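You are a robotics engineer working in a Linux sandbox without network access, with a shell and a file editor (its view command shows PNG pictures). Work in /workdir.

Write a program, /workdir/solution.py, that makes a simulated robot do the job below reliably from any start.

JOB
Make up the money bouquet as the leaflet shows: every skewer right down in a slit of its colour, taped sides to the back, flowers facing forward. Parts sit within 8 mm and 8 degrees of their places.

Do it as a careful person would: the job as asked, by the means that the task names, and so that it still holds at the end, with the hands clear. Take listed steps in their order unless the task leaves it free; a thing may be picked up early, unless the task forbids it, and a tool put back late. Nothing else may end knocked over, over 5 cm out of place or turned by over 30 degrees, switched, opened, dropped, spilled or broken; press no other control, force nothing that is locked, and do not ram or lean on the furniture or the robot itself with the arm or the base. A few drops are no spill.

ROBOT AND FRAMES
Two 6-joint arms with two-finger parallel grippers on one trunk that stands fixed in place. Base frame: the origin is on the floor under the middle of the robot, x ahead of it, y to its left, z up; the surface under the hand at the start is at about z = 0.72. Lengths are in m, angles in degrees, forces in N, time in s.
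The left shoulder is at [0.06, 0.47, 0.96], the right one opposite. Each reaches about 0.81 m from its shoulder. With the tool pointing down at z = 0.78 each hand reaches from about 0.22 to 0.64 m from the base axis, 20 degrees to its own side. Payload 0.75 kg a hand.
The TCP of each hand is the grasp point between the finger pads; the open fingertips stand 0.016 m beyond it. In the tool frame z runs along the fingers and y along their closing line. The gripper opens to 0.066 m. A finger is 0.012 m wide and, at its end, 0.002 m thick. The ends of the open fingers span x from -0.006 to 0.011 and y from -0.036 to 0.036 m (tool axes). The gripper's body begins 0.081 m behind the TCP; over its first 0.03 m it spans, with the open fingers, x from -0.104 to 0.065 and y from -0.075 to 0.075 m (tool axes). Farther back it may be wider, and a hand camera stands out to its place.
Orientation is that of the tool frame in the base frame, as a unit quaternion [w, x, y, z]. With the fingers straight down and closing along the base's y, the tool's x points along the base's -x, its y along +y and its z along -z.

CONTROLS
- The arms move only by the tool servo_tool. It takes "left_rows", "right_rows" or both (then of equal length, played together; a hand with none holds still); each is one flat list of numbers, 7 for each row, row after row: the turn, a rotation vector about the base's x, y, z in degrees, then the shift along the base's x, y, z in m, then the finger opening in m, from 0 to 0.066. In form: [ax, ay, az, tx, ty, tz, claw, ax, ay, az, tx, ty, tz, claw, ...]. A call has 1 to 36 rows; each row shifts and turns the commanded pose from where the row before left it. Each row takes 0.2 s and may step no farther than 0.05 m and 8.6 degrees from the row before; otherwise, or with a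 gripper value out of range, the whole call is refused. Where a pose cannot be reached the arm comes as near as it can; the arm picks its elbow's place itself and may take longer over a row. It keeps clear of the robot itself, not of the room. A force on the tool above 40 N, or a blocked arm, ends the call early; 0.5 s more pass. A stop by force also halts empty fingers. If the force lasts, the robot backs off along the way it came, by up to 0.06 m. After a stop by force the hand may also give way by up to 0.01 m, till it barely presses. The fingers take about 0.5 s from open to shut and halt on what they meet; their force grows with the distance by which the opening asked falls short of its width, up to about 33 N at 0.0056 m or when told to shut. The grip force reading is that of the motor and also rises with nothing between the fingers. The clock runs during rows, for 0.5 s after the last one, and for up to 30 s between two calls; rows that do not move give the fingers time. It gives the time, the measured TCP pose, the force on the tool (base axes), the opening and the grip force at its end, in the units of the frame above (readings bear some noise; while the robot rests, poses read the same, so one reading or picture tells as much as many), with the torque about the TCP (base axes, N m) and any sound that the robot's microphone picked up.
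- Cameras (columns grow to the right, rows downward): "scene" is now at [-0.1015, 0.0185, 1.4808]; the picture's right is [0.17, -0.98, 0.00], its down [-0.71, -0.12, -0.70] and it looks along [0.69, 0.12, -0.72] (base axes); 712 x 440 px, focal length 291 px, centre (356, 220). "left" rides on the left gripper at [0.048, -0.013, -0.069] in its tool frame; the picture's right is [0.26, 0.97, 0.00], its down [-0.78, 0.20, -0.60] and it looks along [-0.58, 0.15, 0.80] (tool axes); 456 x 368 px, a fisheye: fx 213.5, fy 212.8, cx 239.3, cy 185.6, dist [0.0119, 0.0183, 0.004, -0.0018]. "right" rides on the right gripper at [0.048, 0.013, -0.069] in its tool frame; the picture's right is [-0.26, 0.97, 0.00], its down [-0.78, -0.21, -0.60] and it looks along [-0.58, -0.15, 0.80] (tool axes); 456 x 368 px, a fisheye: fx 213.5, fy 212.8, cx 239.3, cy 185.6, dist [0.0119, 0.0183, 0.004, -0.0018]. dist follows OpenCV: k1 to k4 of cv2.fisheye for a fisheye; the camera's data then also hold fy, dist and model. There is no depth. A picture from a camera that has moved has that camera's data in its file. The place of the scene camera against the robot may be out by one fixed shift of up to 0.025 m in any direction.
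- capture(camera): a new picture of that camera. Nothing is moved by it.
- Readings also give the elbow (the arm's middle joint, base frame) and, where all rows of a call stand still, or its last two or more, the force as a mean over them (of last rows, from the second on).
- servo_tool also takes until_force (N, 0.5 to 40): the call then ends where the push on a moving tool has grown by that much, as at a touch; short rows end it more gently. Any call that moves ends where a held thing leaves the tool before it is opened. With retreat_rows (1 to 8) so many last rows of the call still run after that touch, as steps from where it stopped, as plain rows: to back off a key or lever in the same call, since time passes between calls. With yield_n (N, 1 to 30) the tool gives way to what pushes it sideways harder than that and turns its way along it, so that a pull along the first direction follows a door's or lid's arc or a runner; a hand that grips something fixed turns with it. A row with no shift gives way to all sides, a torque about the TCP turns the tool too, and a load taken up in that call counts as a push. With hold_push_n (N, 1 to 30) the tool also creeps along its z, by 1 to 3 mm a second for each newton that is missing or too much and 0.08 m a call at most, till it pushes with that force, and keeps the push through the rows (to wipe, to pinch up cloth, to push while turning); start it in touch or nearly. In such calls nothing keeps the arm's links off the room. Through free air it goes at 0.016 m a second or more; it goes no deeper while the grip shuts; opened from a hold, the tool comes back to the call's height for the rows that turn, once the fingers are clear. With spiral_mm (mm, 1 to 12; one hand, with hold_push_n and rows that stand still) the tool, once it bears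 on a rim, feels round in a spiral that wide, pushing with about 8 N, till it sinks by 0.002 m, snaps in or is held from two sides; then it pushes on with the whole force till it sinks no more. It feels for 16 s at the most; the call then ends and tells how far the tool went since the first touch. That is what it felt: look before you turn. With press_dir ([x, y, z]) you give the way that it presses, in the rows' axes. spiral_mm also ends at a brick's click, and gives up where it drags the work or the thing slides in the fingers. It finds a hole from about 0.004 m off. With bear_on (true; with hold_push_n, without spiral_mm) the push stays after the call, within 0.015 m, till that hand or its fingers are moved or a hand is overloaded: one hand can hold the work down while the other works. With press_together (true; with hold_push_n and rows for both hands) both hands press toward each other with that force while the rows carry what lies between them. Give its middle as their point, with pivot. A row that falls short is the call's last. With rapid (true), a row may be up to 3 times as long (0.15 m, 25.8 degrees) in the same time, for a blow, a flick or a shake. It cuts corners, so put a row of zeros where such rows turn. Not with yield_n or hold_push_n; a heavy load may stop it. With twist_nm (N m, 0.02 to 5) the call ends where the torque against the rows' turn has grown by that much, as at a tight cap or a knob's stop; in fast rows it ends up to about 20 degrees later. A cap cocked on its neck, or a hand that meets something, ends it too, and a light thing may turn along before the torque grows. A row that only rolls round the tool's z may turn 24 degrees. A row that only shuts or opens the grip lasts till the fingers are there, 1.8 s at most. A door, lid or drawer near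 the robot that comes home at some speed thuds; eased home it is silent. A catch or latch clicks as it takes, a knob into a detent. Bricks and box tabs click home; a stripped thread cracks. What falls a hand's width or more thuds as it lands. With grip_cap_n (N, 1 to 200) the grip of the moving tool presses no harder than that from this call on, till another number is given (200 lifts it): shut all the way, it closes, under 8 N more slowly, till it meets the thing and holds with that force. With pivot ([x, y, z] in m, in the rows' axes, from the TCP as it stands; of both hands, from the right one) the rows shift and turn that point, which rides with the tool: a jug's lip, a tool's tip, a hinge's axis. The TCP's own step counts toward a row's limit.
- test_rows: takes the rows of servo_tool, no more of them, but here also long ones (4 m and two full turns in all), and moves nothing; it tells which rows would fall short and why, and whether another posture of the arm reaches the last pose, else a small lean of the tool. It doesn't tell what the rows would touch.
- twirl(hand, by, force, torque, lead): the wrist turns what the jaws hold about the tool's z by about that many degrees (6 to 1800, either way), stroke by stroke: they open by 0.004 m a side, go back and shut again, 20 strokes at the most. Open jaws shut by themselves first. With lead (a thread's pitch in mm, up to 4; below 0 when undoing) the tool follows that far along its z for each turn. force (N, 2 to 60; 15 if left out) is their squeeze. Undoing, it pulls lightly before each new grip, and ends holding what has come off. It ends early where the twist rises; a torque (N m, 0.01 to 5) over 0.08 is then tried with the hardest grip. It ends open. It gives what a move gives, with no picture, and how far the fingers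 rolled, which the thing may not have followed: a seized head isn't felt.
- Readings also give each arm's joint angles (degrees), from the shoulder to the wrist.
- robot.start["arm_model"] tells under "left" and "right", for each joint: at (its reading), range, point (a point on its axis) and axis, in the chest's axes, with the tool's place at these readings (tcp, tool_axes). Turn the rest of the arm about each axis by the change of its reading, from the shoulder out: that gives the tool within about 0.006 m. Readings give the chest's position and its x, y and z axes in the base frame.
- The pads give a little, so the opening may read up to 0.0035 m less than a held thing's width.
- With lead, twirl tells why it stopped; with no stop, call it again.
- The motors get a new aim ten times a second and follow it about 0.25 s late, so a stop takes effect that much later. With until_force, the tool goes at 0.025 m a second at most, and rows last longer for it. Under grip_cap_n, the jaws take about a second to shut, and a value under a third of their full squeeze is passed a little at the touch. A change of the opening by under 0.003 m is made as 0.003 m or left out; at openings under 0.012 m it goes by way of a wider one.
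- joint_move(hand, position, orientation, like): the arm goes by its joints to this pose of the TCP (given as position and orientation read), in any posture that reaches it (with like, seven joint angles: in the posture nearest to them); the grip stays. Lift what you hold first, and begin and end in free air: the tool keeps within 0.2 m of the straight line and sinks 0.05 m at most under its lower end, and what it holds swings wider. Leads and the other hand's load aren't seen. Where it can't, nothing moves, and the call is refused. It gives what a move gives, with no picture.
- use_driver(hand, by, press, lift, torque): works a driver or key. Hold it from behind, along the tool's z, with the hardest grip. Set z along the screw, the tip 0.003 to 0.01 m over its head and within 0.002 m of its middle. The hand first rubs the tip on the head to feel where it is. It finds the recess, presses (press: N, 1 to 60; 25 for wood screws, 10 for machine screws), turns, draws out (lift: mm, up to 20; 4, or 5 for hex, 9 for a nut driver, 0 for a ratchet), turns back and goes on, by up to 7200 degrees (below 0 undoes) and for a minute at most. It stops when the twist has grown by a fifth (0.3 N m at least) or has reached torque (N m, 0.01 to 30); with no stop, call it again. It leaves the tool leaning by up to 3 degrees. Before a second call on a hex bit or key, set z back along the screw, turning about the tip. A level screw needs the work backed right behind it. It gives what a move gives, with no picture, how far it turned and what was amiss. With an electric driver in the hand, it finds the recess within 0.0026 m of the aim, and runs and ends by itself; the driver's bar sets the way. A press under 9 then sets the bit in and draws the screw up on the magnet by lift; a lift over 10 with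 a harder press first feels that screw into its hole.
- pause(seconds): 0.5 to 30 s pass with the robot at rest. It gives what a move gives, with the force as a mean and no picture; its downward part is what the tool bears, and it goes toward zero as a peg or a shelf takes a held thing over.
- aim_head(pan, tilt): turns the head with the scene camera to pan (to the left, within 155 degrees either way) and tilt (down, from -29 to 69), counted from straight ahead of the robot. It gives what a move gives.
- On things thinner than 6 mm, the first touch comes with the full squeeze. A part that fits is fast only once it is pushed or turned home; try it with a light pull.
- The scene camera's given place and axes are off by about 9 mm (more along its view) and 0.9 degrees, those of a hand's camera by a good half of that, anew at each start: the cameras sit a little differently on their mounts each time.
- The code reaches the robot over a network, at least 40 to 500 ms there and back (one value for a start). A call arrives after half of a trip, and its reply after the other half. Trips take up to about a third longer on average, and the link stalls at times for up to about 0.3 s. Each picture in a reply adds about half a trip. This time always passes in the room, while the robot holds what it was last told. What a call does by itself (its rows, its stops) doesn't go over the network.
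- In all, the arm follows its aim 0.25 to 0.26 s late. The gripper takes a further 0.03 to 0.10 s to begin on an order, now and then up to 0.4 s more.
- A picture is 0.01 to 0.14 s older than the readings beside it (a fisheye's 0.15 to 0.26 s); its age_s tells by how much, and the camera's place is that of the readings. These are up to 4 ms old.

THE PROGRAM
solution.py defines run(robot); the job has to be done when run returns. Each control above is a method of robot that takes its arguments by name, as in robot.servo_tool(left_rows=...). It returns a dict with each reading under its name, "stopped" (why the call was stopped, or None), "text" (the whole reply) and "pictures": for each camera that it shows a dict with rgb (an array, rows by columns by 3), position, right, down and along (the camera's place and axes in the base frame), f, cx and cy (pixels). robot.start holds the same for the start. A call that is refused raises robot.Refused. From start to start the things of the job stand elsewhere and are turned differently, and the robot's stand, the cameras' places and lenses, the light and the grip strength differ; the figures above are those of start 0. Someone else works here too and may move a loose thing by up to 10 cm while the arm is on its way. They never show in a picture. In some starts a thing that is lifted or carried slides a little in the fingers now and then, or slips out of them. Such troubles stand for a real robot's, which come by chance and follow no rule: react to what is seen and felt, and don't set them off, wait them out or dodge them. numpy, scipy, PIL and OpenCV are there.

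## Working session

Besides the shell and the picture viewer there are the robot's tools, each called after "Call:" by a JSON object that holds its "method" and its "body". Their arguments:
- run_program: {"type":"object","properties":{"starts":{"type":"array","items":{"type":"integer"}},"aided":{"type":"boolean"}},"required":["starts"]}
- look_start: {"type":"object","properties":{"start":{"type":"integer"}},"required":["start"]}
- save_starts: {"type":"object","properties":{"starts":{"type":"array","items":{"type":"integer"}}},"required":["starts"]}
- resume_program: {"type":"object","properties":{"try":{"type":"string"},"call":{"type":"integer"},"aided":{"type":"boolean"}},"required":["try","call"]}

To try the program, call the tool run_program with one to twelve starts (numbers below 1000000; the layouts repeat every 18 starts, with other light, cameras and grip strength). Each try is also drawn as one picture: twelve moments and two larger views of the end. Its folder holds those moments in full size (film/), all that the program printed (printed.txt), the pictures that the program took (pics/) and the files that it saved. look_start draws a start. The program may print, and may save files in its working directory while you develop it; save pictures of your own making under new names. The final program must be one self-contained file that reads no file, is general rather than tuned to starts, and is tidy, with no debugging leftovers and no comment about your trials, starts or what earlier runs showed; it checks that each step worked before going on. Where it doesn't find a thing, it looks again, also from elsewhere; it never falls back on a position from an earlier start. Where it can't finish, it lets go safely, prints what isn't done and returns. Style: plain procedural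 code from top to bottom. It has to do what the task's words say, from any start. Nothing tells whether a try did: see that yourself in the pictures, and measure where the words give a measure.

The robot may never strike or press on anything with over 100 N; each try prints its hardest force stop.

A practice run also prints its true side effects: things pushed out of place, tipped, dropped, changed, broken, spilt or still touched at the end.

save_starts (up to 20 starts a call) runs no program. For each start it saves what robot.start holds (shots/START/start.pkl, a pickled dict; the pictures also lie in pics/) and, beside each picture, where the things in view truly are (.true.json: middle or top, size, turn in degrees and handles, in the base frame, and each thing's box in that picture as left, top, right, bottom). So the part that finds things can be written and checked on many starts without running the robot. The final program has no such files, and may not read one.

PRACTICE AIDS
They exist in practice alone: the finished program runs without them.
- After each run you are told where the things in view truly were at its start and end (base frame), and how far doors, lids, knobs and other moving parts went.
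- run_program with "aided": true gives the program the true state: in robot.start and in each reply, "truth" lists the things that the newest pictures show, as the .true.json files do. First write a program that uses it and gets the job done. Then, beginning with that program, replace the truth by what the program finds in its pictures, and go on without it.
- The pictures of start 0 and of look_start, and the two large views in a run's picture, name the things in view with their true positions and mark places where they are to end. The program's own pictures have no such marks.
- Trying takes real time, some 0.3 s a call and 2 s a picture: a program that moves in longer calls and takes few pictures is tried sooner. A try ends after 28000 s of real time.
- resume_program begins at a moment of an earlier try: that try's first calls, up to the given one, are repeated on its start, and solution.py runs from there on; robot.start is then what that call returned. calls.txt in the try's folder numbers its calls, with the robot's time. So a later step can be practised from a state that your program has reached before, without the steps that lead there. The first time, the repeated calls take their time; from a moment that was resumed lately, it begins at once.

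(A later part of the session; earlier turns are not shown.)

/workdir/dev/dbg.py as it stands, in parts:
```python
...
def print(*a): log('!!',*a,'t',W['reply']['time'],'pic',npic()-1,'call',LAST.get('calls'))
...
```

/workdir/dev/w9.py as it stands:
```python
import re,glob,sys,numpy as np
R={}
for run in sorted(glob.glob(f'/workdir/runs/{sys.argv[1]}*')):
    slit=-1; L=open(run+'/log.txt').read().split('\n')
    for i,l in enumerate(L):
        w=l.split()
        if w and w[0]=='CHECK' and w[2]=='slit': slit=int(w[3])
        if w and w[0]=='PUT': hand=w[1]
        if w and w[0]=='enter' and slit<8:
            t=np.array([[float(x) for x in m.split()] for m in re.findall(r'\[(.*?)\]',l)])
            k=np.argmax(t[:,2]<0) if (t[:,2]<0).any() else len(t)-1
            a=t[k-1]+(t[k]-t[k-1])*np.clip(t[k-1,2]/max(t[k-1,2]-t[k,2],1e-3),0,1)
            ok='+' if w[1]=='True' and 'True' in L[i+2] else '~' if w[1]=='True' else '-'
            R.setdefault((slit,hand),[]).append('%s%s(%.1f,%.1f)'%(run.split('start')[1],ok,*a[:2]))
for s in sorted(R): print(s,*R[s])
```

```bash
cd /workdir; python3 dev/sum.py 031 0 11 260 | cut -c1-280 | head -170
```

```text
== 031_start0
-1 (434s) settle+*2
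0 (154s) K:lfront(s72,p40,u) PUTl E+ M+ D33.4/32.6
1 (118s) K:lfront(s54,p30,u) PUTl REFUSED E+ M+ D33.0/32.8
2 (160s) K:lface(s226,a75,f) >front(s54,p25,u) PUTr E+ M+ D32.3/33.4
3 (469s) K:lfront(s49,p35,u) PUTl E-*2 E+ M- E- E+ M- E- E+ M- ![the slit is out of reach] >face(s151,a165,f) >front(s49,p35,u) PUTl REFUSED E+ M+ D32.6/33.0
4 (209s) K:lface(s226,a150,f) >front(s49,p35,u) PUTr E- E+ M+ D32.5/33.0
5 (214s) K:rface(s156,a75,u) >front(s70,p15,u) PUTl E- E+ M+ D33.6/32.5
6 (227s) K:rface(s134,a30,f) >front(s63,p25,u) PUTl E+ M+ D31.8/33.0
7 (164s) K:rface(s152,a45,u) >front(s70,p15,u) PUTl E+ M+ D32.8/33.2
8 (928s) K:rface(s125,a90,f) PUTr E+ M- E+ M- E+ M- E+ M- E+ M- E+ M- E- E+ M- ![r does not find its slit] PUTr E+ M- E+ M- E-*2 DNone/96.2*5 ![ is not seen in its slit] settle+ K:ltips(s15,p-0,u) >face(s125,a90,f) PUTr E+ M+(15) D33.5/33.8
9 (126s) K:rfront(s57,p35,u) PUTr E+ M+ D32.9/33.5
10 (219s) K:redge(s18,p-180,u) >face(s100,a120,f) PUTl E- E+ M+(20) D34.1/33.9
11 (226s) K:ledge(s58,p160,u) >face(s100,a60,f) PUTr E+ M+(18) D34.4/34.0 ![! the bouquet is made up]
== 031_start1
-1 (401s) settle+*2
0 (187s) K:lface(s226,a75,u) >front(s72,p20,u) PUTr E- E+ M+ D31.6/32.6
1 (276s) K:lface(s226,a150,f) >front(s54,p25,u) PUTr E-*4 E+ M+ D32.5/33.4
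2 (140s) K:lface(s226,a105,f) >front(s54,p25,u) PUTr E+ M+ D32.6/33.6
3 (112s) K:lfront(s49,p40,u) PUTl E+ M+ D32.4/33.2
4 (155s) K:lface(s226,a165,u) >front(s54,p30,u) PUTr E+ M+ D32.9/32.8
5 (216s) K:rface(s156,a60,u) >edge(s18,p-120,u) >front(s58,p30,u) PUTr E+ M+ D34.0/32.5
6 (152s) K:rface(s134,a30,u) >front(s58,p30,u) PUTl E+ M+ D32.1/33.3
7 (203s) K:rface(s152,a60,u) >edge(s18,p-120,u) >front(s63,p25,u) PUTr E+ M+ D32.8/33.3
8 (790s) K:rface(s125,a90,f) PUTr E+ M- STOP45 ![the hand met something] PUTr STOP41 ![the hand met something] PUTr STOP41 ![the hand met something] PUTr STOP40 ![the hand met something] PUTr x*3 fihT ![has moved in the fingers] PUTr x fihT ![has moved in the fingers] 
9 (131s) K:rfront(s57,p35,u) PUTr REFUSED E+ M+ DNone/34.1 D31.9/34.1
10 (175s) K:redge(s58,p160,u) >face(s100,a120,f) PUTl E+ M+(19) DNone/33.5*3 D35.0/33.5
11 (209s) K:ledge(s58,p160,u) >face(s100,a60,f) PUTr E+ M+(19) DNone/34.5 D35.0/34.5 ![! the bouquet is made up]
== 031_start2
-1 (436s) settle+*2
0 (190s) K:rface(s226,a15,u) >front(s72,p20,u) REFUSED PUTl E+ M+ D33.6/32.9
1 (123s) K:lfront(s54,p35,u) PUTl REFUSED E+ M+ D33.1/32.8
2 (160s) K:lfront(s54,p35,u) PUTl E+ M+ D32.5/32.9
3 (194s) K:lfront(s49,p35,u) PUTl E- E+ M+ D26.6/27.7 PRESSl D32.4/33.3
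4 (168s) K:lface(s226,a150,f) >front(s49,p35,u) PUTr E+ M+ D32.7/33.0
5 (173s) K:rface(s156,a60,u) >front(s70,p15,u) PUTl E+ M+ D33.3/32.5
6 (605s) K:rface(s134,a30,f) STOPleft ![ipped out of the fingers] K:rface(s134,a30,u) ![ingers closed on nothing] K:rface(s134,a60,u) ![ingers closed on nothing] x ![it is not where it was] x ![it is not where it was] STOP53 STOP43 x ![it is not where it was] settle- s
7 (191s) K:rface(s152,a30,f) >front(s68,p20,u) PUTl E+ M+ D32.9/32.9
8 (155s) K:rface(s125,a90,u) PUTr E+ M+(15) DNone/34.1 D32.8/34.1
9 (135s) K:rfront(s57,p35,u) PUTr E+ M+ D34.5/33.2
10 (243s) K:redge(s38,p-180,f) STOP:None ["row 2 ![the hand met something] K:redge(s58,p-180,u) >face(s100,a120,f) PUTl E+ M+(19) D34.4/33.1
11 (208s) K:ledge(s68,p-180,u) >face(s100,a60,f) PUTr E+ M+(22) D34.1/34.0 ![done: the slits in green]
== 031_start3
-1 (402s) settle+*2
0 (221s) K:rfront(s72,p40,u) ![out of reach] PUTr STOPleft ![ipped out of the fingers] K:lface(s226,a75,u) >front(s72,p20,u) PUTr E+ M+ D32.6/33.1
1 (169s) K:lface(s226,a150,f) >front(s54,p25,u) PUTr E+ M+ D32.6/33.5
2 (189s) K:lface(s226,a105,f) >front(s54,p25,u) PUTr E+ M+ D32.5/33.6
3 (104s) K:lfront(s49,p40,u) PUTl E+ M+ D32.4/33.3
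4 (188s) K:lface(s226,a150,f) >front(s54,p30,u) PUTr E-*2 E+ M+ D32.9/33.6
5 (254s) K:rface(s156,a60,u) >edge(s18,p-120,u) >front(s58,p30,u) REFUSED PUTr E+ M+ DNone/32.5 D33.8/32.5
6 (164s) K:rface(s134,a30,u) >front(s58,p30,u) PUTl E+ M+ D32.0/33.0
7 (212s) K:rface(s152,a60,u) >edge(s18,p-120,u) >front(s63,p25,u) PUTr E+ M+ D32.9/33.2
8 (985s) K:rface(s125,a90,f) PUTr E+ M- STOP48 ![the hand met something] PUTr STOP46 ![the hand met something] PUTr STOP42 ![the hand met something] PUTr E-*2 E+ x M-(6) x fihT ![has moved in the fingers] >edge(s18,p-20,u) STOPleft ![ipped out of the fingers] settle+ K
9 (773s) K:rfront(s57,p35,u) PUTr x*2 fihT ![has moved in the fingers] >edge(s22,p-160,u) >front(s60,p30,u) PUTr x*3 fihF fihT ![has moved in the fingers] >edge(s22,p-160,u) >front(s60,p30,u) ![ingers closed on nothing] >front(s60,p30,u) ![ingers closed on nothing] >fr
== 031_start4
-1 (438s) settle+*2
0 (155s) K:lface(s226,a60,u) >front(s72,p20,u) REFUSED PUTr E+ M+ D33.0/32.9
1 (137s) K:lfront(s54,p35,u) PUTl E+ M+ D32.4/33.1
2 (153s) K:lface(s226,a75,f) >front(s54,p25,u) PUTr E+ M+ D32.4/33.4
3 (644s) K:lfront(s49,p40,u) STOPleft ![ipped out of the fingers] K:ledge(s42,p40,f) ![ingers closed on nothing] K:lface(s226,a165,u) >face(s151,a-0,u) >front(s49,p35,u) PUTl E-*6 E+ M- E- ![r does not find its slit] >face(s151,a165,f) >front(s49,p40,u) PUTl E- E+ M+ D
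4 (172s) K:lface(s226,a150,f) >front(s49,p35,u) PUTr E- E+ M+ D32.4/32.9
5 (227s) K:rface(s156,a60,u) ![the hand met something] K:rface(s156,a60,f) >front(s70,p15,u) PUTl E+ M+ D34.5/32.5
6 (180s) K:rface(s134,a30,f) >front(s63,p25,u) PUTl E+ M+ D32.8/33.0
7 (305s) K:rface(s152,a60,u) >edge(s18,p-120,u) >front(s63,p25,u) PUTr E- E+ M+ D32.3/33.3
8 (1654s) K:rface(s125,a90,f) PUTr E-*3 E+ M- E+ M- E+ x M-(-4) DNone/0.9*5 ![ is not seen in its slit] STOP40 STOP:stopped in row ![wl is nowhere to be seen]*5 x ![it is not where it was] ![wl is nowhere to be seen] FAILED
9 (1109s) K:rfront(s57,p35,u) PUTr REFUSED x D18.9/21.8 PRESSl DNone/21.8*5 ![ is not seen in its slit] x ![it is not where it was] ![ng is nowhere to be seen] x ![it is not where it was] x ![it is not where it was] ![ng is nowhere to be seen]*2 time
== 031_start5
-1 (387s) settle+*2
0 (130s) K:lfront(s67,p40,u) PUTl REFUSED E+ M+ D33.6/32.9
1 (103s) K:lfront(s54,p30,u) PUTl E+ M+ D32.4/33.4
2 (128s) K:lface(s226,a75,f) >front(s49,p25,u) PUTr E+ M+ D32.9/33.1
3 (438s) K:lfront(s49,p35,u) PUTl E-*4 E+ M- E+ M- E- ![the slit is out of reach] >face(s151,a-0,u) >front(s49,p35,u) PUTl E-*2 E+ M+ D30.8/31.4
4 (202s) K:lface(s226,a150,f) >front(s49,p35,u) PUTr E-*4 E+ M+ D32.9/33.0
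5 (157s) K:rface(s156,a60,u) >front(s70,p15,u) PUTl E+ M+ D34.0/32.5
6 (158s) K:rface(s134,a30,f) >front(s63,p25,u) PUTl E+ M+ D33.9/33.0
7 (164s) K:rface(s152,a45,u) >front(s70,p15,u) PUTl E+ M+ D35.7/33.3
8 (1618s) K:rface(s125,a90,f) PUTr E+ M- E+ M- E+ M-(-7) E-*5 ![r does not find its slit] PUTr E+ x M-(27) DNone/44.6*5 ![ is not seen in its slit] ![wl is nowhere to be seen]*6 FAILED
9 (1167s) K:rfront(s57,p35,u) PUTr E+ M- x*2 fihT ![has moved in the fingers] PUTr STOPleft ![ipped out of the fingers] settle+ K:rtips(s15,p-30,u) >front(s57,p35,u) PUTl STOPleft ![ipped out of the fingers] STOP79 ![ng is nowhere to be seen] x ![it is not where it was]
10 (107s) K:rtips(s31,p-180,u) >face(s100,a120,f) PUTl time
== 031_start6
-1 (428s) settle+*2
0 (156s) K:lface(s226,a75,u) >front(s72,p20,u) PUTr E+ M+ D32.8/32.6
1 (151s) K:lfront(s54,p30,u) PUTl E- E+ M+ D32.9/33.1
2 (148s) K:lface(s226,a90,u) >front(s54,p25,u) PUTr E+ M+ D32.9/33.1
3 (176s) K:lfront(s49,p40,u) PUTl E-*2 E+ M+ D33.0/33.0
4 (411s) K:lface(s226,a150,f) >front(s49,p35,u) PUTr E-*4 E+ ![out of reach] >face(s151,a-0,u) >front(s49,p35,u) PUTr E+ M+ D33.1/33.1
5 (213s) K:rface(s156,a60,u) >edge(s18,p-120,u) >front(s58,p30,u) PUTr E+ M+ D33.9/32.5
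6 (180s) K:rface(s134,a30,f) >front(s63,p25,u) PUTl E+ M+ D32.2/33.3
7 (216s) K:rface(s152,a60,u) >edge(s18,p-120,u) >front(s63,p25,u) PUTr E+ M+ D33.9/32.9
8 (208s) K:rface(s125,a90,f) PUTr E+ M- E- E+ M- E+ M+(14) D33.3/33.7
9 (124s) K:rfront(s57,p35,u) STOP40 PUTr REFUSED*3 ![ee way for the right arm] PUTr E+ M+ D32.9/33.5
10 (216s) K:rrim(back,k45,p-16,f) >face(s100,a60,u) STOPleft ![ipped out of the fingers] settle+ K:none ![ is no way to pick it up] K:none ![ is no way to pick it up] K:none ![ is no way to pick it up] K:none ![ is no way to pick it up] K:none ![ is no way to pick it up
11 (240s) K:ledge(s48,p-180,u) >face(s100,a75,u) PUTr E+ M+(15) D28.3/25.2 PRESSr DNone/34.1*2 D35.0/34.1 ![t done: the slits in red]
== 031_start7
-1 (434s) settle+ settle- settle+
0 (197s) K:lface(s226,a75,u) >front(s82,p15,u) PUTr E+ M+ D32.7/32.6
1 (119s) K:lfront(s54,p30,u) PUTl E+ M+ D33.0/33.1
2 (150s) K:lface(s226,a105,f) >front(s54,p25,u) PUTr E+ M+ D33.1/33.4
3 (124s) K:lfront(s49,p40,u) PUTl E+ M+ D32.9/33.0
4 (152s) K:lface(s226,a165,f) >front(s49,p35,u) PUTr E+ M+ D33.1/33.2
5 (139s) K:rface(s156,a60,u) >front(s70,p15,u) PUTl E+ M+ D33.8/32.5
6 (178s) K:rface(s134,a30,f) >front(s63,p25,u) PUTl E+ M+ D33.2/33.4
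7 (211s) K:rface(s152,a60,u) >edge(s18,p-120,u) >front(s63,p25,u) PUTr E+ M+ D33.0/33.2
8 (765s) K:rface(s125,a90,f) PUTr E+ M- E- STOP42 ![the hand met something] PUTr STOP40 ![the hand met something] PUTr STOP:stopped in row ![the hand met something] PUTr x ![out of reach] PUTr REFUSED x ![out of reach] PUTr x*2 fihF fihT ![has moved in the fingers] PUT
9 (289s) K:rfront(s57,p35,u) PUTr REFUSED*2 E+ M+ DNone/150.4*5 ![ is not seen in its slit] settle+ K:none ![ is no way to pick it up] K:none ![ is no way to pick it up] K:none ![ is no way to pick it up] K:none ![ is no way to pick it up] K:none ![ is no way to pick i
10 (1063s) K:lrim(back,k45,p16,f) >edge(s18,p-60,u) >face(s100,a120,f) ![ee way for the right arm] >face(s100,a120,f) PUTl STOP:stopped in row E- x*2 fihF x fihF ![is no longer in the hand] REFUSED*3 ![sy is nowhere to be seen] STOPleft ![sy is nowhere to be seen] settle
== 031_start8
-1 (375s) settle+*2
0 (239s) K:lface(s189,a45,u) >edge(s22,p-140,u) >front(s74,p30,u) PUTl E- E+ M+ D32.4/32.9
1 (109s) K:lfront(s54,p40,u) PUTl E+ M+ D33.0/33.3
2 (143s) K:lfront(s54,p35,u) PUTl E+ M+ D32.2/33.1
3 (157s) K:lfront(s54,p35,u) PUTl E- E+ M+ D32.3/32.9
4 (162s) K:lface(s226,a150,f) >front(s49,p35,u) PUTr E+ M+ D32.6/33.3
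5 (181s) K:rface(s156,a75,u) >front(s70,p15,u) PUTl E+ M+ D33.6/32.5
6 (185s) K:rface(s134,a30,f) >front(s63,p25,u) PUTl E+ M+ D30.1/31.1
7 (180s) K:rface(s152,a30,f) >front(s68,p20,u) PUTl E+ M+ D32.6/33.3
8 (170s) K:rface(s125,a90,u) PUTr E+ M- E+ M+(13) D33.2/33.7
9 (139s) K:rface(s112,a45,f) >front(s57,p30,u) PUTl E+ M+ D34.1/33.5
10 (193s) K:rrim(back,k-15,p0,f) >face(s100,a120,f) PUTl E+ M+(22) D33.7/33.8
11 (235s) x ![it is not where it was] settle+ K:ledge(s18,p-180,u) >face(s100,a75,u) PUTr E+ M+(19) D35.9/34.1 ![! the bouquet is made up]
== 031_start9
-1 (405s) settle+*2
0 (203s) K:lface(s189,a45,u) >edge(s22,p-140,u) >front(s74,p30,u) PUTl E+ M+ D33.0/32.9
1 (102s) K:lfront(s54,p40,u) PUTl REFUSED E+ M+ D32.6/33.4
2 (154s) K:lfront(s54,p35,u) PUTl E- D32.6/33.3
3 (188s) K:lfront(s49,p35,u) PUTl E-*2 E+ M+ DNone/22.8 D28.3/22.8 PRESSl D32.3/32.7
4 (150s) K:lface(s226,a150,f) >front(s49,p35,u) PUTr E+ M+ D32.7/33.3
5 (159s) K:rface(s156,a60,u) >front(s70,p15,u) PUTl REFUSED E+ M+ D33.8/32.5
6 (166s) K:rface(s134,a30,f) >front(s63,p25,u) PUTl E+ M+ D33.0/33.0
7 (181s) K:rface(s152,a30,f) >front(s68,p20,u) PUTl E+ M+ D33.3/33.3
8 (121s) K:rface(s125,a90,f) PUTr E+ M+(14) D32.5/33.7
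9 (168s) K:rface(s112,a45,f) >front(s57,p30,u) PUTl E+ M+ D34.7/33.2
10 (187s) K:redge(s18,p-160,u) >face(s100,a120,f) PUTl E+ M+(19) D33.4/33.2
11 (179s) K:ledge(s18,p-160,f) >face(s100,a75,u) PUTr E+ M+(18) D33.2/34.1 ![! the bouquet is made up]
== 031_start10
-1 (378s) settle- settle+*2
0 (144s) K:lface(s226,a75,u) >front(s72,p20,u) PUTr E+ M+ D32.8/32.9
1 (108s) K:lfront(s54,p30,u) PUTl E+ M+ D32.4/33.3
2 (177s) K:lface(s226,a90,u) >front(s54,p25,u) REFUSED*3 ![ree way for the left arm] >front(s54,p25,u) PUTr E+ M+ D33.1/33.0
3 (113s) K:lfront(s49,p40,u) PUTl E+ M+ D32.7/33.2
4 (146s) K:lface(s226,a150,f) >front(s49,p35,u) PUTr E+ M+ D32.8/33.0
5 (232s) K:rface(s156,a60,u) >edge(s18,p-120,u) >front(s58,p30,u) PUTr E+ M+ D34.1/32.5
6 (186s) K:rface(s134,a30,f) >front(s68,p20,u) PUTl E+ M+ D31.9/33.4
7 (212s) K:rface(s152,a60,u) >edge(s18,p-120,u) >front(s63,p25,u) PUTr E+ M+ D33.4/32.9
8 (811s) K:rface(s125,a90,f) PUTr E+ M- STOP43 ![the hand met something] PUTr STOP45 ![the hand met something] PUTr STOP:stopped in row ![the hand met something] PUTr STOP:stopped in row ![the hand met something] PUTr STOP40 ![the hand met something] PUTr STOP44 ![the 
9 (1565s) K:rfront(s57,p35,u) PUTr x*2 fihT ![has moved in the fingers] >face(s112,a105,f) >edge(s22,p-160,u) >front(s57,p35,u) PUTl x*2 fihT ![has moved in the fingers] >face(s112,a90,u) >edge(s22,p-160,u) >front(s60,p30,u) PUTr E- x*2 fihT ![has moved in the fingers] 
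10 (176s) K:redge(s48,p-140,f) >face(s100,a120,f) PUTl x time
== 031_start11
-1 (378s) settle+*2
0 (242s) K:lface(s226,a75,u) >front(s72,p20,u) PUTr REFUSED E-*4 E+ M+ D33.1/32.6
1 (288s) K:lface(s226,a135,f) >front(s54,p25,u) PUTr E-*4 D32.7/33.0
2 (172s) K:lface(s226,a105,f) >front(s54,p25,u) REFUSED PUTr E+ M+ D33.1/33.4
3 (151s) K:lfront(s49,p40,u) PUTl E- E+ M- E+ M+ D32.4/32.9
4 (265s) K:lface(s226,a165,u) >front(s54,p30,u) PUTr E-*2 E+ M- E- E+ M- E+ M+ D32.7/33.4
5 (245s) K:rface(s156,a60,u) >edge(s18,p-120,u) >front(s58,p30,u) PUTr E+ M- E+ M+ D33.6/32.5
6 (164s) K:rface(s134,a30,u) >front(s58,p30,u) PUTl E+ M+ D32.7/33.0
7 (213s) K:rface(s152,a60,u) >edge(s18,p-120,u) >front(s63,p25,u) PUTr E+ M+ D34.3/33.2
8 (153s) K:rface(s125,a90,f) PUTr E+ M- E- E+ M+(18) D33.7/34.3
9 (109s) K:rfront(s57,p35,u) PUTr E+ M+ DNone/33.4 D33.9/33.4
10 (1108s) K:redge(s58,p-160,f) >face(s100,a120,f) PUTl x STOPleft ![ipped out of the fingers] settle+ K:rrim(face,k-45,p-48,u) STOPleft ![ipped out of the fingers] settle+ K:rrim(face,k-30,p-48,u) STOPleft ![ipped out of the fingers] settle+ K:rrim(face,k-30,p-48,u) ![i
11 (290s) K:redge(s68,p-180,u) >edge(s18,p-60,u) >face(s100,a75,u) PUTr E+ M+(15) DNone/25.6 D27.2/25.6 PRESSr DNone/33.9 D35.0/33.9 ![t done: the slits in red]
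```

```bash
cd /workdir; for s in 0 2 3 4 5 6 8 9 11; do awk -v s=$s '/^CHECK/{slit=$4} /slide to/{l=$0; if(p){print "     then",l; p=0}} /in_mouth False/{print s,"slit",slit,l; p=1}' runs/031_start$s/log.txt | cut -c1-130; done | grep -v "slit 8" | head -70
```

```text
0 slit 3   slide to -17: -8 -8 -8 -8 -8 -9 -8 aside [ 9.6 -1.3]
     then   slide to 16: 5 15 aside [-2.2 -5.5]
0 slit 3   slide to -17: -8 -9 -11 -11 aside [ 5.9 -1.7]
     then   slide to 16: 5 17 aside [-1.7 -7.5]
0 slit 3   slide to -17: -8 -12 -12 aside [ 4.7 -1.5]
     then   slide to 16: 2 16 aside [ 0.5 -7.4]
     then   slide to 16: -1 10 16 aside [-2.6 -0. ]
     then   slide to 16: 1 17 aside [3.3 0.5]
     then   slide to 16: 4 18 aside [3.2 6.4]
     then   slide to 16: 8 18 aside [0.4 4.5]
     then   slide to 16: 5 15 aside [1.  2.1]
     then   slide to 16: 12 20 aside [4.7 0.9]
     then   slide to 16: 5 15 aside [1.  1.3]
     then   slide to 16: 8 19 aside [1.8 3.6]
     then   slide to 16: 6 14 17 aside [0.3 1.6]
     then   slide to 16: 0 11 16 aside [-1.2 -0.8]
     then   slide to 25: -2 11 27 aside [10.5 -0.6]
4 slit 3   slide to -17: -8 -12 -12 aside [ 3.5 -2.7]
     then   slide to 16: 3 18 aside [-0.6 -7.1]
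     then   slide to 16: -1 14 17 aside [2.9 1.2]
     then   slide to 16: 0 13 15 aside [2.5 0.7]
     then   slide to 25: -17 -13 -13 -15 -16 -15 -16 -15 aside [  4.  -19.1]
5 slit 3   slide to -17: -10 -11 aside [ 5.1 -1.3]
     then   slide to 16: 3 17 aside [ 0.3 -7.2]
5 slit 3   slide to -17: -7 -7 -10 -10 -10 -10 -10 -9 aside [ 8. -2.]
     then   slide to 16: 6 19 aside [-0.1 -6.1]
     then   slide to 16: 1 17 aside [-1.7  2.4]
     then   slide to 16: -6 -3 -1 3 3 14 11 aside [-6.2 -2.7]
     then   slide to 25: 1 15 23 29 aside [3.5 2.3]
     then   slide to 25: -35 -36 -38 -39 -39 -41 -41 -41 aside [-1.5 -9.1]
5 slit 9   slide to -17: -11 -12 aside [0.1 3.5]
     then   slide to 16: -2 6 16 aside [-0.4  0.3]
     then   slide to 16: -0 13 15 aside [ 0.2 -2.4]
     then   slide to 16: 1 14 14 aside [0.9 0.5]
     then   slide to 16: 2 13 14 aside [-2.9 -1.7]
11 slit 3   slide to -17: -9 -8 -8 -7 -8 -8 -9 aside [ 5.2 -1.8]
     then   slide to 16: 6 19 aside [-1.8 -8.4]
11 slit 4   slide to -17: -9 -9 -11 aside [6.2 2.8]
     then   slide to 16: 4 17 aside [0.6 6.8]
11 slit 4   slide to -17: -8 -8 -8 -8 -8 -8 -9 aside [8.9 2.5]
     then   slide to 16: 5 17 aside [1.4 6.2]
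11 slit 5   slide to -17: -10 -11 aside [0.2 3.1]
     then   slide to 16: 2 12 12 aside [-2.1  0.2]
     then   slide to 16: 2 18 aside [-0.3  1.1]
```

```bash
cd /workdir; for s in 0 4 5 11; do grep -n "in_mouth False" -B2 runs/031_start$s/log.txt | grep -v "^--" | head -9 | sed 's/\[ */[/g; s/  */ /g' | cut -c1-330; echo; done; ls dev/*.py | tr '\n' ' '; ls runs/031_start0 | head
```

```text
86- enter True [-0.2 1.3 10.1] [0.3 0.5 7. ] [-0.6 -0.1 3.3] [-0.2 -0. 0.6] [-0. -0. -2.3] [0.6 -0.9 -5.5] [0.6 -1.6 -8. ] call 452
87- slide to -17: -8 -8 -8 -8 -8 -9 -8 aside [9.6 -1.3]
88: in_mouth False call 459 
96- enter True [-0.1 0.8 7.9] [-0.2 0.3 5.4] [0.5 0.4 3.7] [-0.4 0.9 0.2] [0.3 0.4 -1.9] [1.1 -0.5 -4.5] [1. -1.3 -7.4] call 498
97- slide to -17: -8 -9 -11 -11 aside [5.9 -1.7]
98: in_mouth False call 502 
105- enter True [-0.3 -0.1 7.8] [0.3 1.1 4.9] [-0.1 0.5 4.1] [0. 0.3 0.7] [0. 0. -2.5] [0.2 0.3 -5. ] [0. -0.2 -8.1] call 535
106- slide to -17: -8 -12 -12 aside [4.7 -1.5]
107: in_mouth False call 538 

124- enter True [-0.4 -1.3 8.5] [1. -0.7 6. ] [-0. 0.4 2.7] [0.3 0.8 0.4] [-0.4 0.3 -2.2] [0.3 -0.5 -5.2] [0.3 -1.6 -7.3] call 633
125- slide to -17: -8 -12 -12 aside [3.5 -2.7]
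126: in_mouth False call 636 
253- enter True [-1.2 -2.3 0.4] [2.7 0.5 1.8] [3.8 1.3 4.4] [0.4 0.1 3.6] [-1.2 -0.5 -0.1] [-2.9 -0.3 -1.2] [-2.3 0.7 -1.4] [-4.2 -0.9 -8.9] call 1289
254- slide to -17: -11 aside [3. 6.6]
255: in_mouth False call 1290 
259- enter True [1.2 -0.8 6.2] [4.9 2.2 6.3] [3.8 0.1 2.9] [1.1 -0.7 2.8] [0.1 -0.5 2.6] [-1.2 -1. 0.3] [-2. -1.7 -2.3] [-2.2 -2.2 -6.4] call 1307
260- slide to -17: -11 -11 aside [4.7 5.9]
261: in_mouth False call 1309 

92- enter True [-1.5 0.6 7.1] [0.5 0.5 5.1] [0.1 -0. 4.3] [0.8 1.5 0.2] [0.3 -0.7 -2.8] [0.3 -0.9 -5.7] [0.4 -2.1 -8.1] call 478
93- slide to -17: -10 -11 aside [5.1 -1.3]
94: in_mouth False call 480 
98- enter True [-3.1 0.6 5.6] [-0.7 0.1 4.6] [-0. 0.9 1.8] [-1. 0.3 -0.8] [0.1 1. -3.8] [0. 0.1 -4.8] [0.9 -0.6 -5.8] [2. -1.4 -6.1] call 496
99- slide to -17: -7 -7 -10 -10 -10 -10 -10 -9 aside [8. -2.]
100: in_mouth False call 504 
220- enter True [-1.8 -0.4 9.8] [-0.1 0.5 9.3] [0.7 -0.1 5.5] [1.9 0.5 4.6] [1.7 -0.5 2.6] [0.1 -1.4 1.3] [-0.2 0.1 2.4] [-1.4 -1.5 0.7] [-1.4 -0.3 -2. ] [-1.9 -0.3 -4.3] [-2.1 -0.1 -7.8] call 1088
221- slide to -17: -10 -11 aside [3.3 4.3]
222: in_mouth False call 1090 

115- enter True [-0.8 0.8 9.6] [-0.1 -0.5 7.2] [0.1 -0.3 5.8] [-0.6 2.2 1. ] [0.1 -0.9 2.5] [0.5 0.2 0.4] [-0.5 0.7 -2.4] [0.1 0.4 -5. ] [-0.4 -0.7 -8.3] call 632
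116- slide to -17: -9 -8 -8 -7 -8 -8 -9 aside [5.2 -1.8]
117: in_mouth False call 639 
143- enter True [-0.7 -0.3 6.9] [0.4 0.2 5.2] [0. 0.3 3.4] [-0.4 0.4 0.7] [0.4 -0.4 -2.1] [-0.7 0.8 -5.7] [-0.5 1.8 -8.5] call 774
144- slide to -17: -9 -9 -11 aside [6.2 2.8]
145: in_mouth False call 777 
151- enter True [-0.5 -1.2 7.8] [-0.9 -0.1 4.5] [-0.1 0.4 3.5] [0.4 -0.5 -0.1] [0.5 -0.7 -2.7] [1. -0.2 -3.2] [0.6 0.5 -7.8] call 808
152- slide to -17: -8 -8 -8 -8 -8 -8 -9 aside [8.9 2.5]
153: in_mouth False call 815 

dev/cals.py dev/cam.py dev/dbg.py dev/dp.py dev/dv.py dev/e1.py dev/e2.py dev/e3.py dev/ed.py dev/finds.py dev/kin.py dev/lib.py dev/lv.py dev/mont.py dev/mv.py dev/pv.py dev/st.py dev/state.py dev/stops.py dev/sum.py dev/sv.py dev/sv2.py dev/t1.py dev/t10.py dev/t11.py dev/t2.py dev/t3.py dev/t4.py dev/t5.py dev/t6.py dev/t7.py dev/t8.py dev/t9.py dev/u1.py dev/u10.py dev/u11.py dev/u12.py dev/u2.py dev/u3.py dev/u4.py dev/u5.py dev/u6.py dev/u7.py dev/u8.py dev/u9.py dev/v1.py dev/v2.py dev/v3.py dev/v4.py dev/v5.py dev/v6.py dev/v7.py dev/v8.py dev/v9.py dev/w1.py dev/w10.py dev/w11.py dev/w2.py dev/w3.py dev/w4.py dev/w5.py dev/w6.py dev/w7.py dev/w8.py dev/w9.py dev/x1.py dev/x2.py dev/x3.py dev/x4.py dev/x5.py dev/x6.py dev/x7.py dev/x8.py dev/x9.py dev/xlib.py dev/y1.py dev/y2.py dev/y3.py dev/zoom.py calls.txt
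film
film.png
log.txt
pics
printed.txt
rec.pkl
solution.py
```

```bash
cd /workdir; cat > solution.py <<'E'
import numpy as np
def show(r):
    for t in r.get('truth') or []:
        if t['name'].startswith('wrapped') or t['name'].startswith('banknote') and t['centre'][2]>0.86 or t['name'].startswith('banknote') and abs(t['centre'][1])<0.17: print(t['name'][:14],np.round(np.array(t['centre'])*1000,1),t['tilt'],t['yaw'])
    print()
def run(robot):
    s=robot.start
    hand='left' if s['left_opening']<0.015 else 'right'; other='right' if hand=='left' else 'left'
    print(hand,s[hand+'_force'],s[hand+'_opening'])
    show(robot.capture(camera=other)); robot.capture(camera=hand)
    robot.servo_tool(**{hand+'_rows':[0,0,0,0,0,0,0.014]*10})
    robot.pause(seconds=2)
    show(robot.capture(camera=other))
E
tail -3 runs/031_start0/calls.txt | cut -c1-150; sed -n '500,504p' runs/031_start0/calls.txt | cut -c1-150
```

```text
1789 3643.0 s capture
1790 3649.3 s servo_tool
1791 3649.7 s capture
500 1093.5 s servo_tool
501 1098.5 s servo_tool
502 1099.9 s servo_tool
503 1103.3 s servo_tool
504 1105.1 s servo_tool
```

Call:
{"method": "resume_program", "body": {"try": "031_start0", "call": 502, "aided": true}}

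```text
start 0: the program ran to its end; ended at 1108 s after 5 calls; force stops 0; side effects: mb note4 is still touched; picture: runs/032_start0/film.png
truly, at the start (base frame, m): banknote on a skewer middle [0.342, 0.255, 0.849], turned -90.0 degrees; banknote on a skewer middle [0.402, 0.3, 0.849], turned -90.0 degrees; banknote on a skewer middle [0.462, 0.255, 0.849], turned -90.0 degrees; banknote on a skewer middle [0.522, 0.3, 0.849], turned -90.0 degrees; banknote on a skewer middle [0.582, 0.255, 0.849], turned -90.0 degrees; yellow wafers on a skewer middle [0.577, -0.205, 0.82], turned -90.0 degrees; green crackers on a skewer middle [0.538, -0.28, 0.809], turned -90.0 degrees; purple sweet on a skewer middle [0.497, -0.205, 0.818], turned -90.0 degrees; blue greeting on a skewer middle [0.464, -0.28, 0.792], turned -90.0 degrees; black owl on a skewer middle [0.424, -0.205, 0.798], turned -90.0 degrees; red silk daisy middle [0.286, -0.156, 0.728], turned 157.0 degrees; orange silk daisy middle [0.34, -0.103, 0.728], turned -139.0 degrees; wrapped foot with marked slits middle [0.535, 0.02, 0.868], turned -90.0 degrees; pink thank-you topper middle [0.426, 0.456, 0.78], turned -90.0 degrees; purple sweet carton middle [0.32, 0.46, 0.755], turned -90.0 degrees; purple sweet carton middle [0.32, 0.53, 0.755], turned -90.0 degrees
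truly, at the end (base frame, m): banknote on a skewer middle [0.542, 0.018, 0.886], turned -90.0 degrees; banknote on a skewer middle [0.534, 0.064, 0.883], turned -87.0 degrees; banknote on a skewer middle [0.533, -0.028, 0.882], turned -94.0 degrees; banknote on a skewer middle [0.525, 0.105, 0.879], turned -84.0 degrees; banknote on a skewer middle [0.582, 0.255, 0.849], turned -90.0 degrees; yellow wafers on a skewer middle [0.577, -0.205, 0.82], turned -90.0 degrees; green crackers on a skewer middle [0.538, -0.28, 0.809], turned -90.0 degrees; purple sweet on a skewer middle [0.497, -0.205, 0.818], turned -90.0 degrees; blue greeting on a skewer middle [0.464, -0.28, 0.792], turned -90.0 degrees; black owl on a skewer middle [0.424, -0.205, 0.798], turned -90.0 degrees; red silk daisy middle [0.286, -0.156, 0.728], turned 157.0 degrees; orange silk daisy middle [0.34, -0.103, 0.728], turned -139.0 degrees; wrapped foot with marked slits middle [0.535, 0.018, 0.869], turned -90.0 degrees; bouquet leaflet middle [0.786, 0.02, 1.069], turned -90.0 degrees; pink thank-you topper middle [0.426, 0.456, 0.78], turned -90.0 degrees; small round tier middle [0.57, 0.485, 0.762], turned -90.0 degrees
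left [2.2, -1.7, -2.7] 0.0048
banknote on a  [542.  18. 885.] 13 -90.0
banknote on a  [535.  65. 881.] 21 -87.0
banknote on a  [534. -27. 881.] 21 -93.0
banknote on a  [534. 114. 892.] 32 -86.0
wrapped foot w [536.  20. 868.] 0 -90.0

banknote on a  [542.  18. 886.] 13 -90.0
banknote on a  [534.  64. 883.] 20 -87.0
banknote on a  [533. -28. 882.] 21 -94.0
banknote on a  [525. 105. 880.] 31 -84.0
wrapped foot w [535.  18. 869.] 1 -90.0
```

Call:
{"method": "resume_program", "body": {"try": "031_start0", "call": 459, "aided": true}}

```text
start 0: the program ran to its end; ended at 1041 s after 5 calls; force stops 0; side effects: mb note4 is still touched; picture: runs/033_start0/film.png
truly, at the start (base frame, m): banknote on a skewer middle [0.342, 0.255, 0.849], turned -90.0 degrees; banknote on a skewer middle [0.402, 0.3, 0.849], turned -90.0 degrees; banknote on a skewer middle [0.462, 0.255, 0.849], turned -90.0 degrees; banknote on a skewer middle [0.522, 0.3, 0.849], turned -90.0 degrees; banknote on a skewer middle [0.582, 0.255, 0.849], turned -90.0 degrees; yellow wafers on a skewer middle [0.577, -0.205, 0.82], turned -90.0 degrees; green crackers on a skewer middle [0.538, -0.28, 0.809], turned -90.0 degrees; purple sweet on a skewer middle [0.497, -0.205, 0.818], turned -90.0 degrees; blue greeting on a skewer middle [0.464, -0.28, 0.792], turned -90.0 degrees; black owl on a skewer middle [0.424, -0.205, 0.798], turned -90.0 degrees; red silk daisy middle [0.286, -0.156, 0.728], turned 157.0 degrees; orange silk daisy middle [0.34, -0.103, 0.728], turned -139.0 degrees; wrapped foot with marked slits middle [0.535, 0.02, 0.868], turned -90.0 degrees; pink thank-you topper middle [0.426, 0.456, 0.78], turned -90.0 degrees; purple sweet carton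 middle [0.32, 0.46, 0.755], turned -90.0 degrees; purple sweet carton middle [0.32, 0.53, 0.755], turned -90.0 degrees
truly, at the end (base frame, m): banknote on a skewer middle [0.541, 0.016, 0.886], turned -90.0 degrees; banknote on a skewer middle [0.533, 0.064, 0.883], turned -87.0 degrees; banknote on a skewer middle [0.533, -0.028, 0.882], turned -93.0 degrees; banknote on a skewer middle [0.528, 0.107, 0.893], turned -84.0 degrees; banknote on a skewer middle [0.582, 0.255, 0.849], turned -90.0 degrees; yellow wafers on a skewer middle [0.577, -0.205, 0.82], turned -90.0 degrees; green crackers on a skewer middle [0.538, -0.28, 0.809], turned -90.0 degrees; purple sweet on a skewer middle [0.497, -0.205, 0.818], turned -90.0 degrees; blue greeting on a skewer middle [0.464, -0.28, 0.792], turned -90.0 degrees; black owl on a skewer middle [0.424, -0.205, 0.798], turned -90.0 degrees; red silk daisy middle [0.286, -0.156, 0.728], turned 157.0 degrees; orange silk daisy middle [0.34, -0.103, 0.728], turned -139.0 degrees; wrapped foot with marked slits middle [0.535, 0.018, 0.869], turned -90.0 degrees; bouquet leaflet middle [0.786, 0.02, 1.069], turned -90.0 degrees; pink thank-you topper middle [0.426, 0.456, 0.78], turned -90.0 degrees; small round tier middle [0.57, 0.485, 0.762], turned -90.0 degrees
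left [-6.0, 7.2, 2.5] 0.0048
banknote on a  [546.  20. 885.] 15 -90.0
banknote on a  [537.  65. 882.] 21 -86.0
banknote on a  [537. -27. 881.] 22 -94.0
banknote on a  [537. 115. 894.] 32 -82.0
wrapped foot w [539.  19. 868.] 2 -90.0

banknote on a  [541.  16. 886.] 13 -90.0
banknote on a  [533.  64. 883.] 20 -87.0
banknote on a  [533. -28. 882.] 21 -93.0
banknote on a  [528. 107. 893.] 29 -84.0
wrapped foot w [535.  18. 869.] 1 -90.0
```

Call:
{"method": "resume_program", "body": {"try": "031_start11", "call": 639, "aided": true}}

```text
start 11: the program ran to its end; ended at 1197 s after 5 calls; force stops 0; side effects: mb note4 is still touched; picture: runs/034_start11/film.png
truly, at the start (base frame, m): banknote on a skewer middle [0.392, 0.155, 0.849], turned -90.0 degrees; banknote on a skewer middle [0.452, 0.2, 0.849], turned -90.0 degrees; banknote on a skewer middle [0.512, 0.155, 0.849], turned -90.0 degrees; banknote on a skewer middle [0.572, 0.2, 0.849], turned -90.0 degrees; banknote on a skewer middle [0.632, 0.155, 0.849], turned -90.0 degrees; yellow wafers on a skewer middle [0.627, -0.305, 0.82], turned -90.0 degrees; green crackers on a skewer middle [0.588, -0.38, 0.809], turned -90.0 degrees; purple sweet on a skewer middle [0.547, -0.305, 0.818], turned -90.0 degrees; blue greeting on a skewer middle [0.514, -0.38, 0.792], turned -90.0 degrees; black owl on a skewer middle [0.474, -0.305, 0.798], turned -90.0 degrees; red silk daisy middle [0.358, -0.244, 0.728], turned -169.0 degrees; orange silk daisy middle [0.39, -0.082, 0.728], turned 145.0 degrees; yellow wafer carton middle [0.38, 0.725, 0.764], turned -90.0 degrees; green cracker carton middle [0.46, 0.725, 0.764], turned -90.0 degrees; purple sweet carton middle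 [0.37, 0.57, 0.755], turned -90.0 degrees; green cracker carton middle [0.46, 0.808, 0.764], turned -90.0 degrees
truly, at the end (base frame, m): banknote on a skewer middle [0.591, -0.08, 0.885], turned -90.0 degrees; banknote on a skewer middle [0.583, -0.035, 0.882], turned -87.0 degrees; banknote on a skewer middle [0.583, -0.127, 0.881], turned -93.0 degrees; banknote on a skewer middle [0.572, 0.008, 0.884], turned -83.0 degrees; banknote on a skewer middle [0.632, 0.155, 0.849], turned -90.0 degrees; yellow wafers on a skewer middle [0.627, -0.305, 0.82], turned -90.0 degrees; green crackers on a skewer middle [0.588, -0.38, 0.809], turned -90.0 degrees; purple sweet on a skewer middle [0.547, -0.305, 0.818], turned -90.0 degrees; blue greeting on a skewer middle [0.514, -0.38, 0.792], turned -90.0 degrees; black owl on a skewer middle [0.474, -0.305, 0.798], turned -90.0 degrees; red silk daisy middle [0.358, -0.244, 0.728], turned -169.0 degrees; orange silk daisy middle [0.39, -0.082, 0.728], turned 145.0 degrees; wrapped foot with marked slits middle [0.585, -0.081, 0.868], turned -90.0 degrees; bouquet leaflet middle [0.836, -0.08, 1.069], turned -90.0 degrees; small round tier middle [0.62, 0.385, 0.762], turned -90.0 degrees; purple sweet carton middle [0.37, 0.36, 0.755], turned -90.0 degrees
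left [-5.0, 7.8, 1.4] 0.0051
banknote on a  [596. -84. 886.] 15 -90.0
banknote on a  [588. -38. 884.] 20 -86.0
banknote on a  [ 587. -130.  881.] 23 -94.0
banknote on a  [580.  14. 895.] 32 -81.0
banknote on a  [632. 155. 849.] 1 -90.0
wrapped foot w [589. -83. 869.] 3 -90.0

banknote on a  [591. -80. 885.] 13 -90.0
banknote on a  [583. -35. 882.] 20 -87.0
banknote on a  [ 583. -127.  881.] 21 -93.0
banknote on a  [572.   8. 884.] 30 -83.0
banknote on a  [632. 155. 849.] 1 -90.0
wrapped foot w [585. -81. 868.] 0 -90.0
```

```bash
cd /workdir; for s in 0 1 2 3 4 5 6 7 8 9 10 11; do awk -v s=$s '/^CHECK/{slit=$4} /slide to -(2|3)/{n=0; for(i=4;i<=NF&&$i!="aside";i++)n++; if(n>3 && slit!=8) print s,"slit",slit,$0} /slide to 18/{n=0; for(i=4;i<=NF&&$i!="aside";i++)n++; if(n>5) print s,"RACK",slit,$0}' runs/031_start$s/log.txt | sed 's/\[ */[/g; s/  */ /g' | cut -c1-130; done | head -60; python3 dev/w9.py 031 2>&1 | tail -30 | cut -c1-200
```

```text
0 RACK 0 slide to 18: -24 -22 -20 -19 -11 -1 9 17 aside [-0.5 2.8]
0 slit 0 slide to -38: -24 -24 -23 -23 -23 -24 -24 -32 -32 aside [4. 0.9]
0 RACK 1 slide to 18: -27 -25 -16 -5 6 14 17 aside [0.8 -0.6]
0 RACK 3 slide to 18: -25 -23 -15 -6 3 13 18 aside [0.9 1.3]
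0 RACK 5 slide to 18: -22 -17 -14 -10 8 22 aside [1.4 0.6]
0 RACK 6 slide to 18: -28 -27 -22 -17 -15 -0 0 14 21 aside [-1.1 -0.3]
0 RACK 9 slide to 18: -27 -26 -25 -23 -23 -21 -13 -7 4 14 16 aside [0.2 -1.8]
0 slit 9 slide to -31: -14 -22 -29 -29 aside [-0.3 1.4]
0 slit 11 slide to -38: -25 -33 -36 -36 aside [2. 1.9]
1 slit 0 slide to -38: -17 -17 -21 -23 -25 -26 -26 -32 -32 aside [2.1 1. ]
1 slit 1 slide to -38: -18 -18 -21 -21 -22 -23 -23 -30 -29 aside [3. 0.1]
1 RACK 3 slide to 18: -27 -25 -25 -24 -14 -4 7 16 18 aside [0.3 -1.2]
1 RACK 5 slide to 18: -28 -28 -24 -23 -23 -11 1 12 17 aside [-0.4 0.3]
1 RACK 6 slide to 18: -29 -28 -28 -27 -27 -13 2 17 aside [0.5 -0.9]
1 slit 9 slide to -23: -14 -14 -16 -18 -19 aside [1.8 1.8]
2 slit 0 slide to -38: -20 -24 -30 -31 -34 -34 aside [-0.9 -0.1]
2 RACK 1 slide to 18: -24 -22 -13 -4 5 14 17 aside [-0.3 0.9]
2 RACK 2 slide to 18: -27 -26 -16 -6 3 15 16 aside [0.1 1.3]
2 slit 2 slide to -38: -25 -31 -31 -31 -31 -31 -31 -31 -31 aside [2.1 -1.6]
2 RACK 3 slide to 18: -25 -24 -15 -15 -12 -12 -4 5 14 14 aside [-4. -0.1]
2 slit 5 slide to -38: -21 -21 -30 -30 -30 -30 -30 -30 aside [2.3 -1.6]
2 RACK 7 slide to 18: -28 -28 -27 -26 -17 -16 -3 10 17 aside [-1.3 -0.8]
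2 RACK 9 slide to 18: -27 -25 -24 -20 -18 -17 -6 4 14 16 aside [-2.2 -0.1]
2 slit 10 slide to -38: -24 -31 -36 -36 aside [2.6 0.4]
3 slit 0 slide to -38: -19 -21 -24 -29 -32 -33 aside [0.2 0.7]
3 RACK 3 slide to 18: -26 -25 -21 -11 1 11 18 aside [0.6 0.2]
3 RACK 4 slide to 18: -26 -26 -15 -6 1 10 16 15 aside [-1.3 2.3]
3 RACK 5 slide to 18: -27 -24 -21 -21 -18 -15 -15 -13 -11 -10 5 19 aside [0.4 -0.6]
3 RACK 9 slide to 18: -21 -19 -18 -14 -12 -4 6 15 16 aside [-2.5 0.4]
4 slit 0 slide to -38: -22 -24 -33 -34 aside [-0.1 0.4]
4 slit 2 slide to -38: -24 -31 -34 -34 aside [1.4 0.1]
4 slit 3 slide to -27: -16 -17 -17 -19 -19 -19 -21 aside [1.5 -3.6]
4 RACK 5 slide to 18: -27 -27 -26 -25 -25 -24 -12 2 15 18 aside [1.3 0.7]
4 RACK 7 slide to 18: -28 -27 -26 -23 -22 -8 5 18 aside [0.2 0.1]
4 slit 9 slide to -20: 2 2 2 2 2 0 0 aside [0.7 3.2]
5 RACK 0 slide to 18: -25 -24 -14 -2 9 16 16 aside [-2.7 0.9]
5 slit 0 slide to -38: -16 -17 -16 -17 -18 -19 -19 -28 -33 -33 aside [0.7 0.8]
5 RACK 1 slide to 18: -18 -7 1 11 16 19 aside [0.2 0.2]
5 slit 1 slide to -38: -24 -30 -33 -33 aside [1.6 -0.4]
5 slit 5 slide to -38: -24 -30 -33 -33 aside [2. -1.2]
5 RACK 6 slide to 18: -28 -28 -26 -24 -23 -22 -6 8 19 aside [2.1 -1.6]
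5 RACK 7 slide to 18: -29 -29 -28 -27 -27 -17 -4 7 16 18 aside [-0.4 1.3]
5 RACK 9 slide to 18: -25 -24 -24 -20 -19 -18 -12 -4 6 14 15 aside [-2.8 -1.6]
6 slit 0 slide to -38: -14 -16 -26 -32 -32 aside [0.6 0.1]
6 RACK 2 slide to 18: -28 -25 -19 -2 10 18 aside [2.7 2.9]
6 slit 2 slide to -38: -22 -22 -22 -28 -32 -32 aside [1.1 1.2]
6 RACK 3 slide to 18: -27 -26 -26 -23 -22 -20 -20 -10 -1 10 18 aside [0.6 3.3]
6 slit 5 slide to -31: -18 -18 -20 -21 -22 -25 -25 aside [0.3 -0.3]
6 RACK 6 slide to 18: -29 -28 -27 -26 -25 -9 6 18 aside [2.3 -0.2]
6 RACK 9 slide to 18: -22 -22 -12 -1 8 15 16 aside [-1.8 -0.7]
7 slit 0 slide to -38: -16 -16 -18 -20 -23 -25 -27 -27 -30 -30 aside [3.9 -0.1]
7 RACK 1 slide to 18: -25 -23 -22 -13 -2 11 15 18 aside [1.2 0.7]
7 RACK 3 slide to 18: -26 -25 -18 -6 7 15 19 aside [0.9 0.1]
7 slit 5 slide to -38: -22 -28 -35 -35 aside [1.3 -0.1]
7 RACK 6 slide to 18: -28 -27 -26 -26 -25 -9 6 20 aside [3.3 -1.9]
7 RACK 9 slide to 18: -28 -27 -23 -23 -22 -16 -8 0 9 16 15 aside [-2. 1.6]
7 slit 9 slide to -31: -18 -22 -25 -29 -28 aside [-9.7 7.8]
8 RACK 1 slide to 18: -22 -16 -12 0 10 17 aside [-0.3 2.9]
8 slit 1 slide to -38: -23 -25 -25 -26 -32 -34 aside [2.4 -1.2]
8 RACK 2 slide to 18: -26 -24 -22 -13 -4 5 15 17 aside [-0.9 0.3]
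(0, 'l') 0+(0.9,-0.9) 2+(-0.9,0.0) 5+(0.6,0.4) 8-(-0.2,-0.4) 8+(1.0,0.9) 9+(0.6,-0.1)
(0, 'r') 1-(0.6,0.1) 1+(-0.5,0.3) 10+(-0.1,-0.1) 11-(1.4,1.3) 11-(0.5,0.7) 11-(0.3,0.6) 11-(1.0,0.2) 11+(-0.5,0.3) 3+(-0.7,-1.6) 4+(-0.9,-1.2) 6+(1.1,-1.2) 7+(-0.4,0.7)
(1, 'l') 0+(-0.1,-0.1) 10+(-0.2,0.6) 2+(0.0,-0.3) 4+(0.0,0.8) 5+(-0.5,0.7) 6-(-3.2,0.2) 6+(-0.3,1.2) 7+(-0.6,0.3) 8+(0.2,0.2) 9+(-0.2,0.9)
(1, 'r') 1-(-1.0,1.7) 1-(0.1,-0.3) 1-(-1.2,1.3) 1-(-0.7,0.7) 1+(-0.6,0.1) 11-(0.5,-0.7) 11-(-0.6,0.2) 11-(-0.4,-0.1) 11-(1.2,-0.3) 3+(0.1,0.1)
(2, 'l') 2+(-0.1,0.7) 8+(-1.0,-0.4) 9-(1.9,0.9)
(2, 'r') 0+(-0.1,-0.7) 1+(-0.7,-1.0) 10+(-0.6,-0.3) 11+(-0.3,-0.2) 3+(-0.3,-1.3) 4+(0.2,-0.6) 5+(0.5,0.4) 6+(-0.2,0.1) 7+(0.8,0.4)
(3, 'l') 0-(0.1,1.2) 0-(0.8,1.3) 0~(-0.2,0.0) 0-(0.1,1.0) 0~(-0.3,0.9) 0-(-0.2,0.3) 0~(0.0,0.2) 0+(-0.1,-1.2) 1+(-0.4,0.3) 10+(-0.0,-0.7) 11-(0.5,1.9) 11~(0.4,0.3) 11+(-0.3,0.9) 2-(0.4,0.4) 2+(-0.7,-0
(4, 'r') 0-(0.5,-0.8) 0+(-0.5,-0.9) 1+(-0.5,1.0) 10+(-0.1,-0.6) 11-(0.6,0.9) 11-(-0.5,-1.3) 11~(-0.2,0.2) 11-(-0.7,-0.8) 11~(0.4,-0.5) 11+(-0.1,0.1) 2+(0.9,-0.6) 3-(0.2,-0.3) 3-(-0.1,-0.3) 3+(-0.5,0.1
(5, 'l') 0-(-0.3,-1.0) 0+(-0.8,-1.1) 2+(0.2,-0.0) 4+(-0.6,0.2) 5+(-0.2,-0.9) 7+(-0.6,-0.4) 8+(-0.6,-0.7) 9+(-0.3,-0.7)
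(5, 'r') 1+(-0.2,0.0) 10+(-1.4,-1.3) 11~(-0.7,1.7) 11+(0.3,0.1) 3+(-0.3,-0.7) 6+(0.4,0.2)
(6, 'l') 0+(-0.2,0.0) 1+(-0.4,0.2) 10+(-0.2,-0.9) 11+(-0.1,0.5) 2+(0.5,-0.6) 3+(-0.2,1.6) 4+(0.1,-0.1) 5+(1.1,-0.6) 6+(-0.0,0.2) 7+(-0.4,0.2) 8+(-0.3,-1.6) 9+(-0.4,0.2)
(7, 'l') 0+(0.7,0.5) 2+(0.5,0.6) 5+(0.0,1.5) 8+(0.3,-0.0) 9+(-0.5,-0.0)
(7, 'r') 1+(0.1,1.3) 10+(-0.1,0.5) 11+(0.3,0.8) 3+(0.3,-1.4) 4-(1.5,0.2) 4+(0.0,-2.3) 6+(-0.7,-0.7) 7+(-0.1,-0.7)
```

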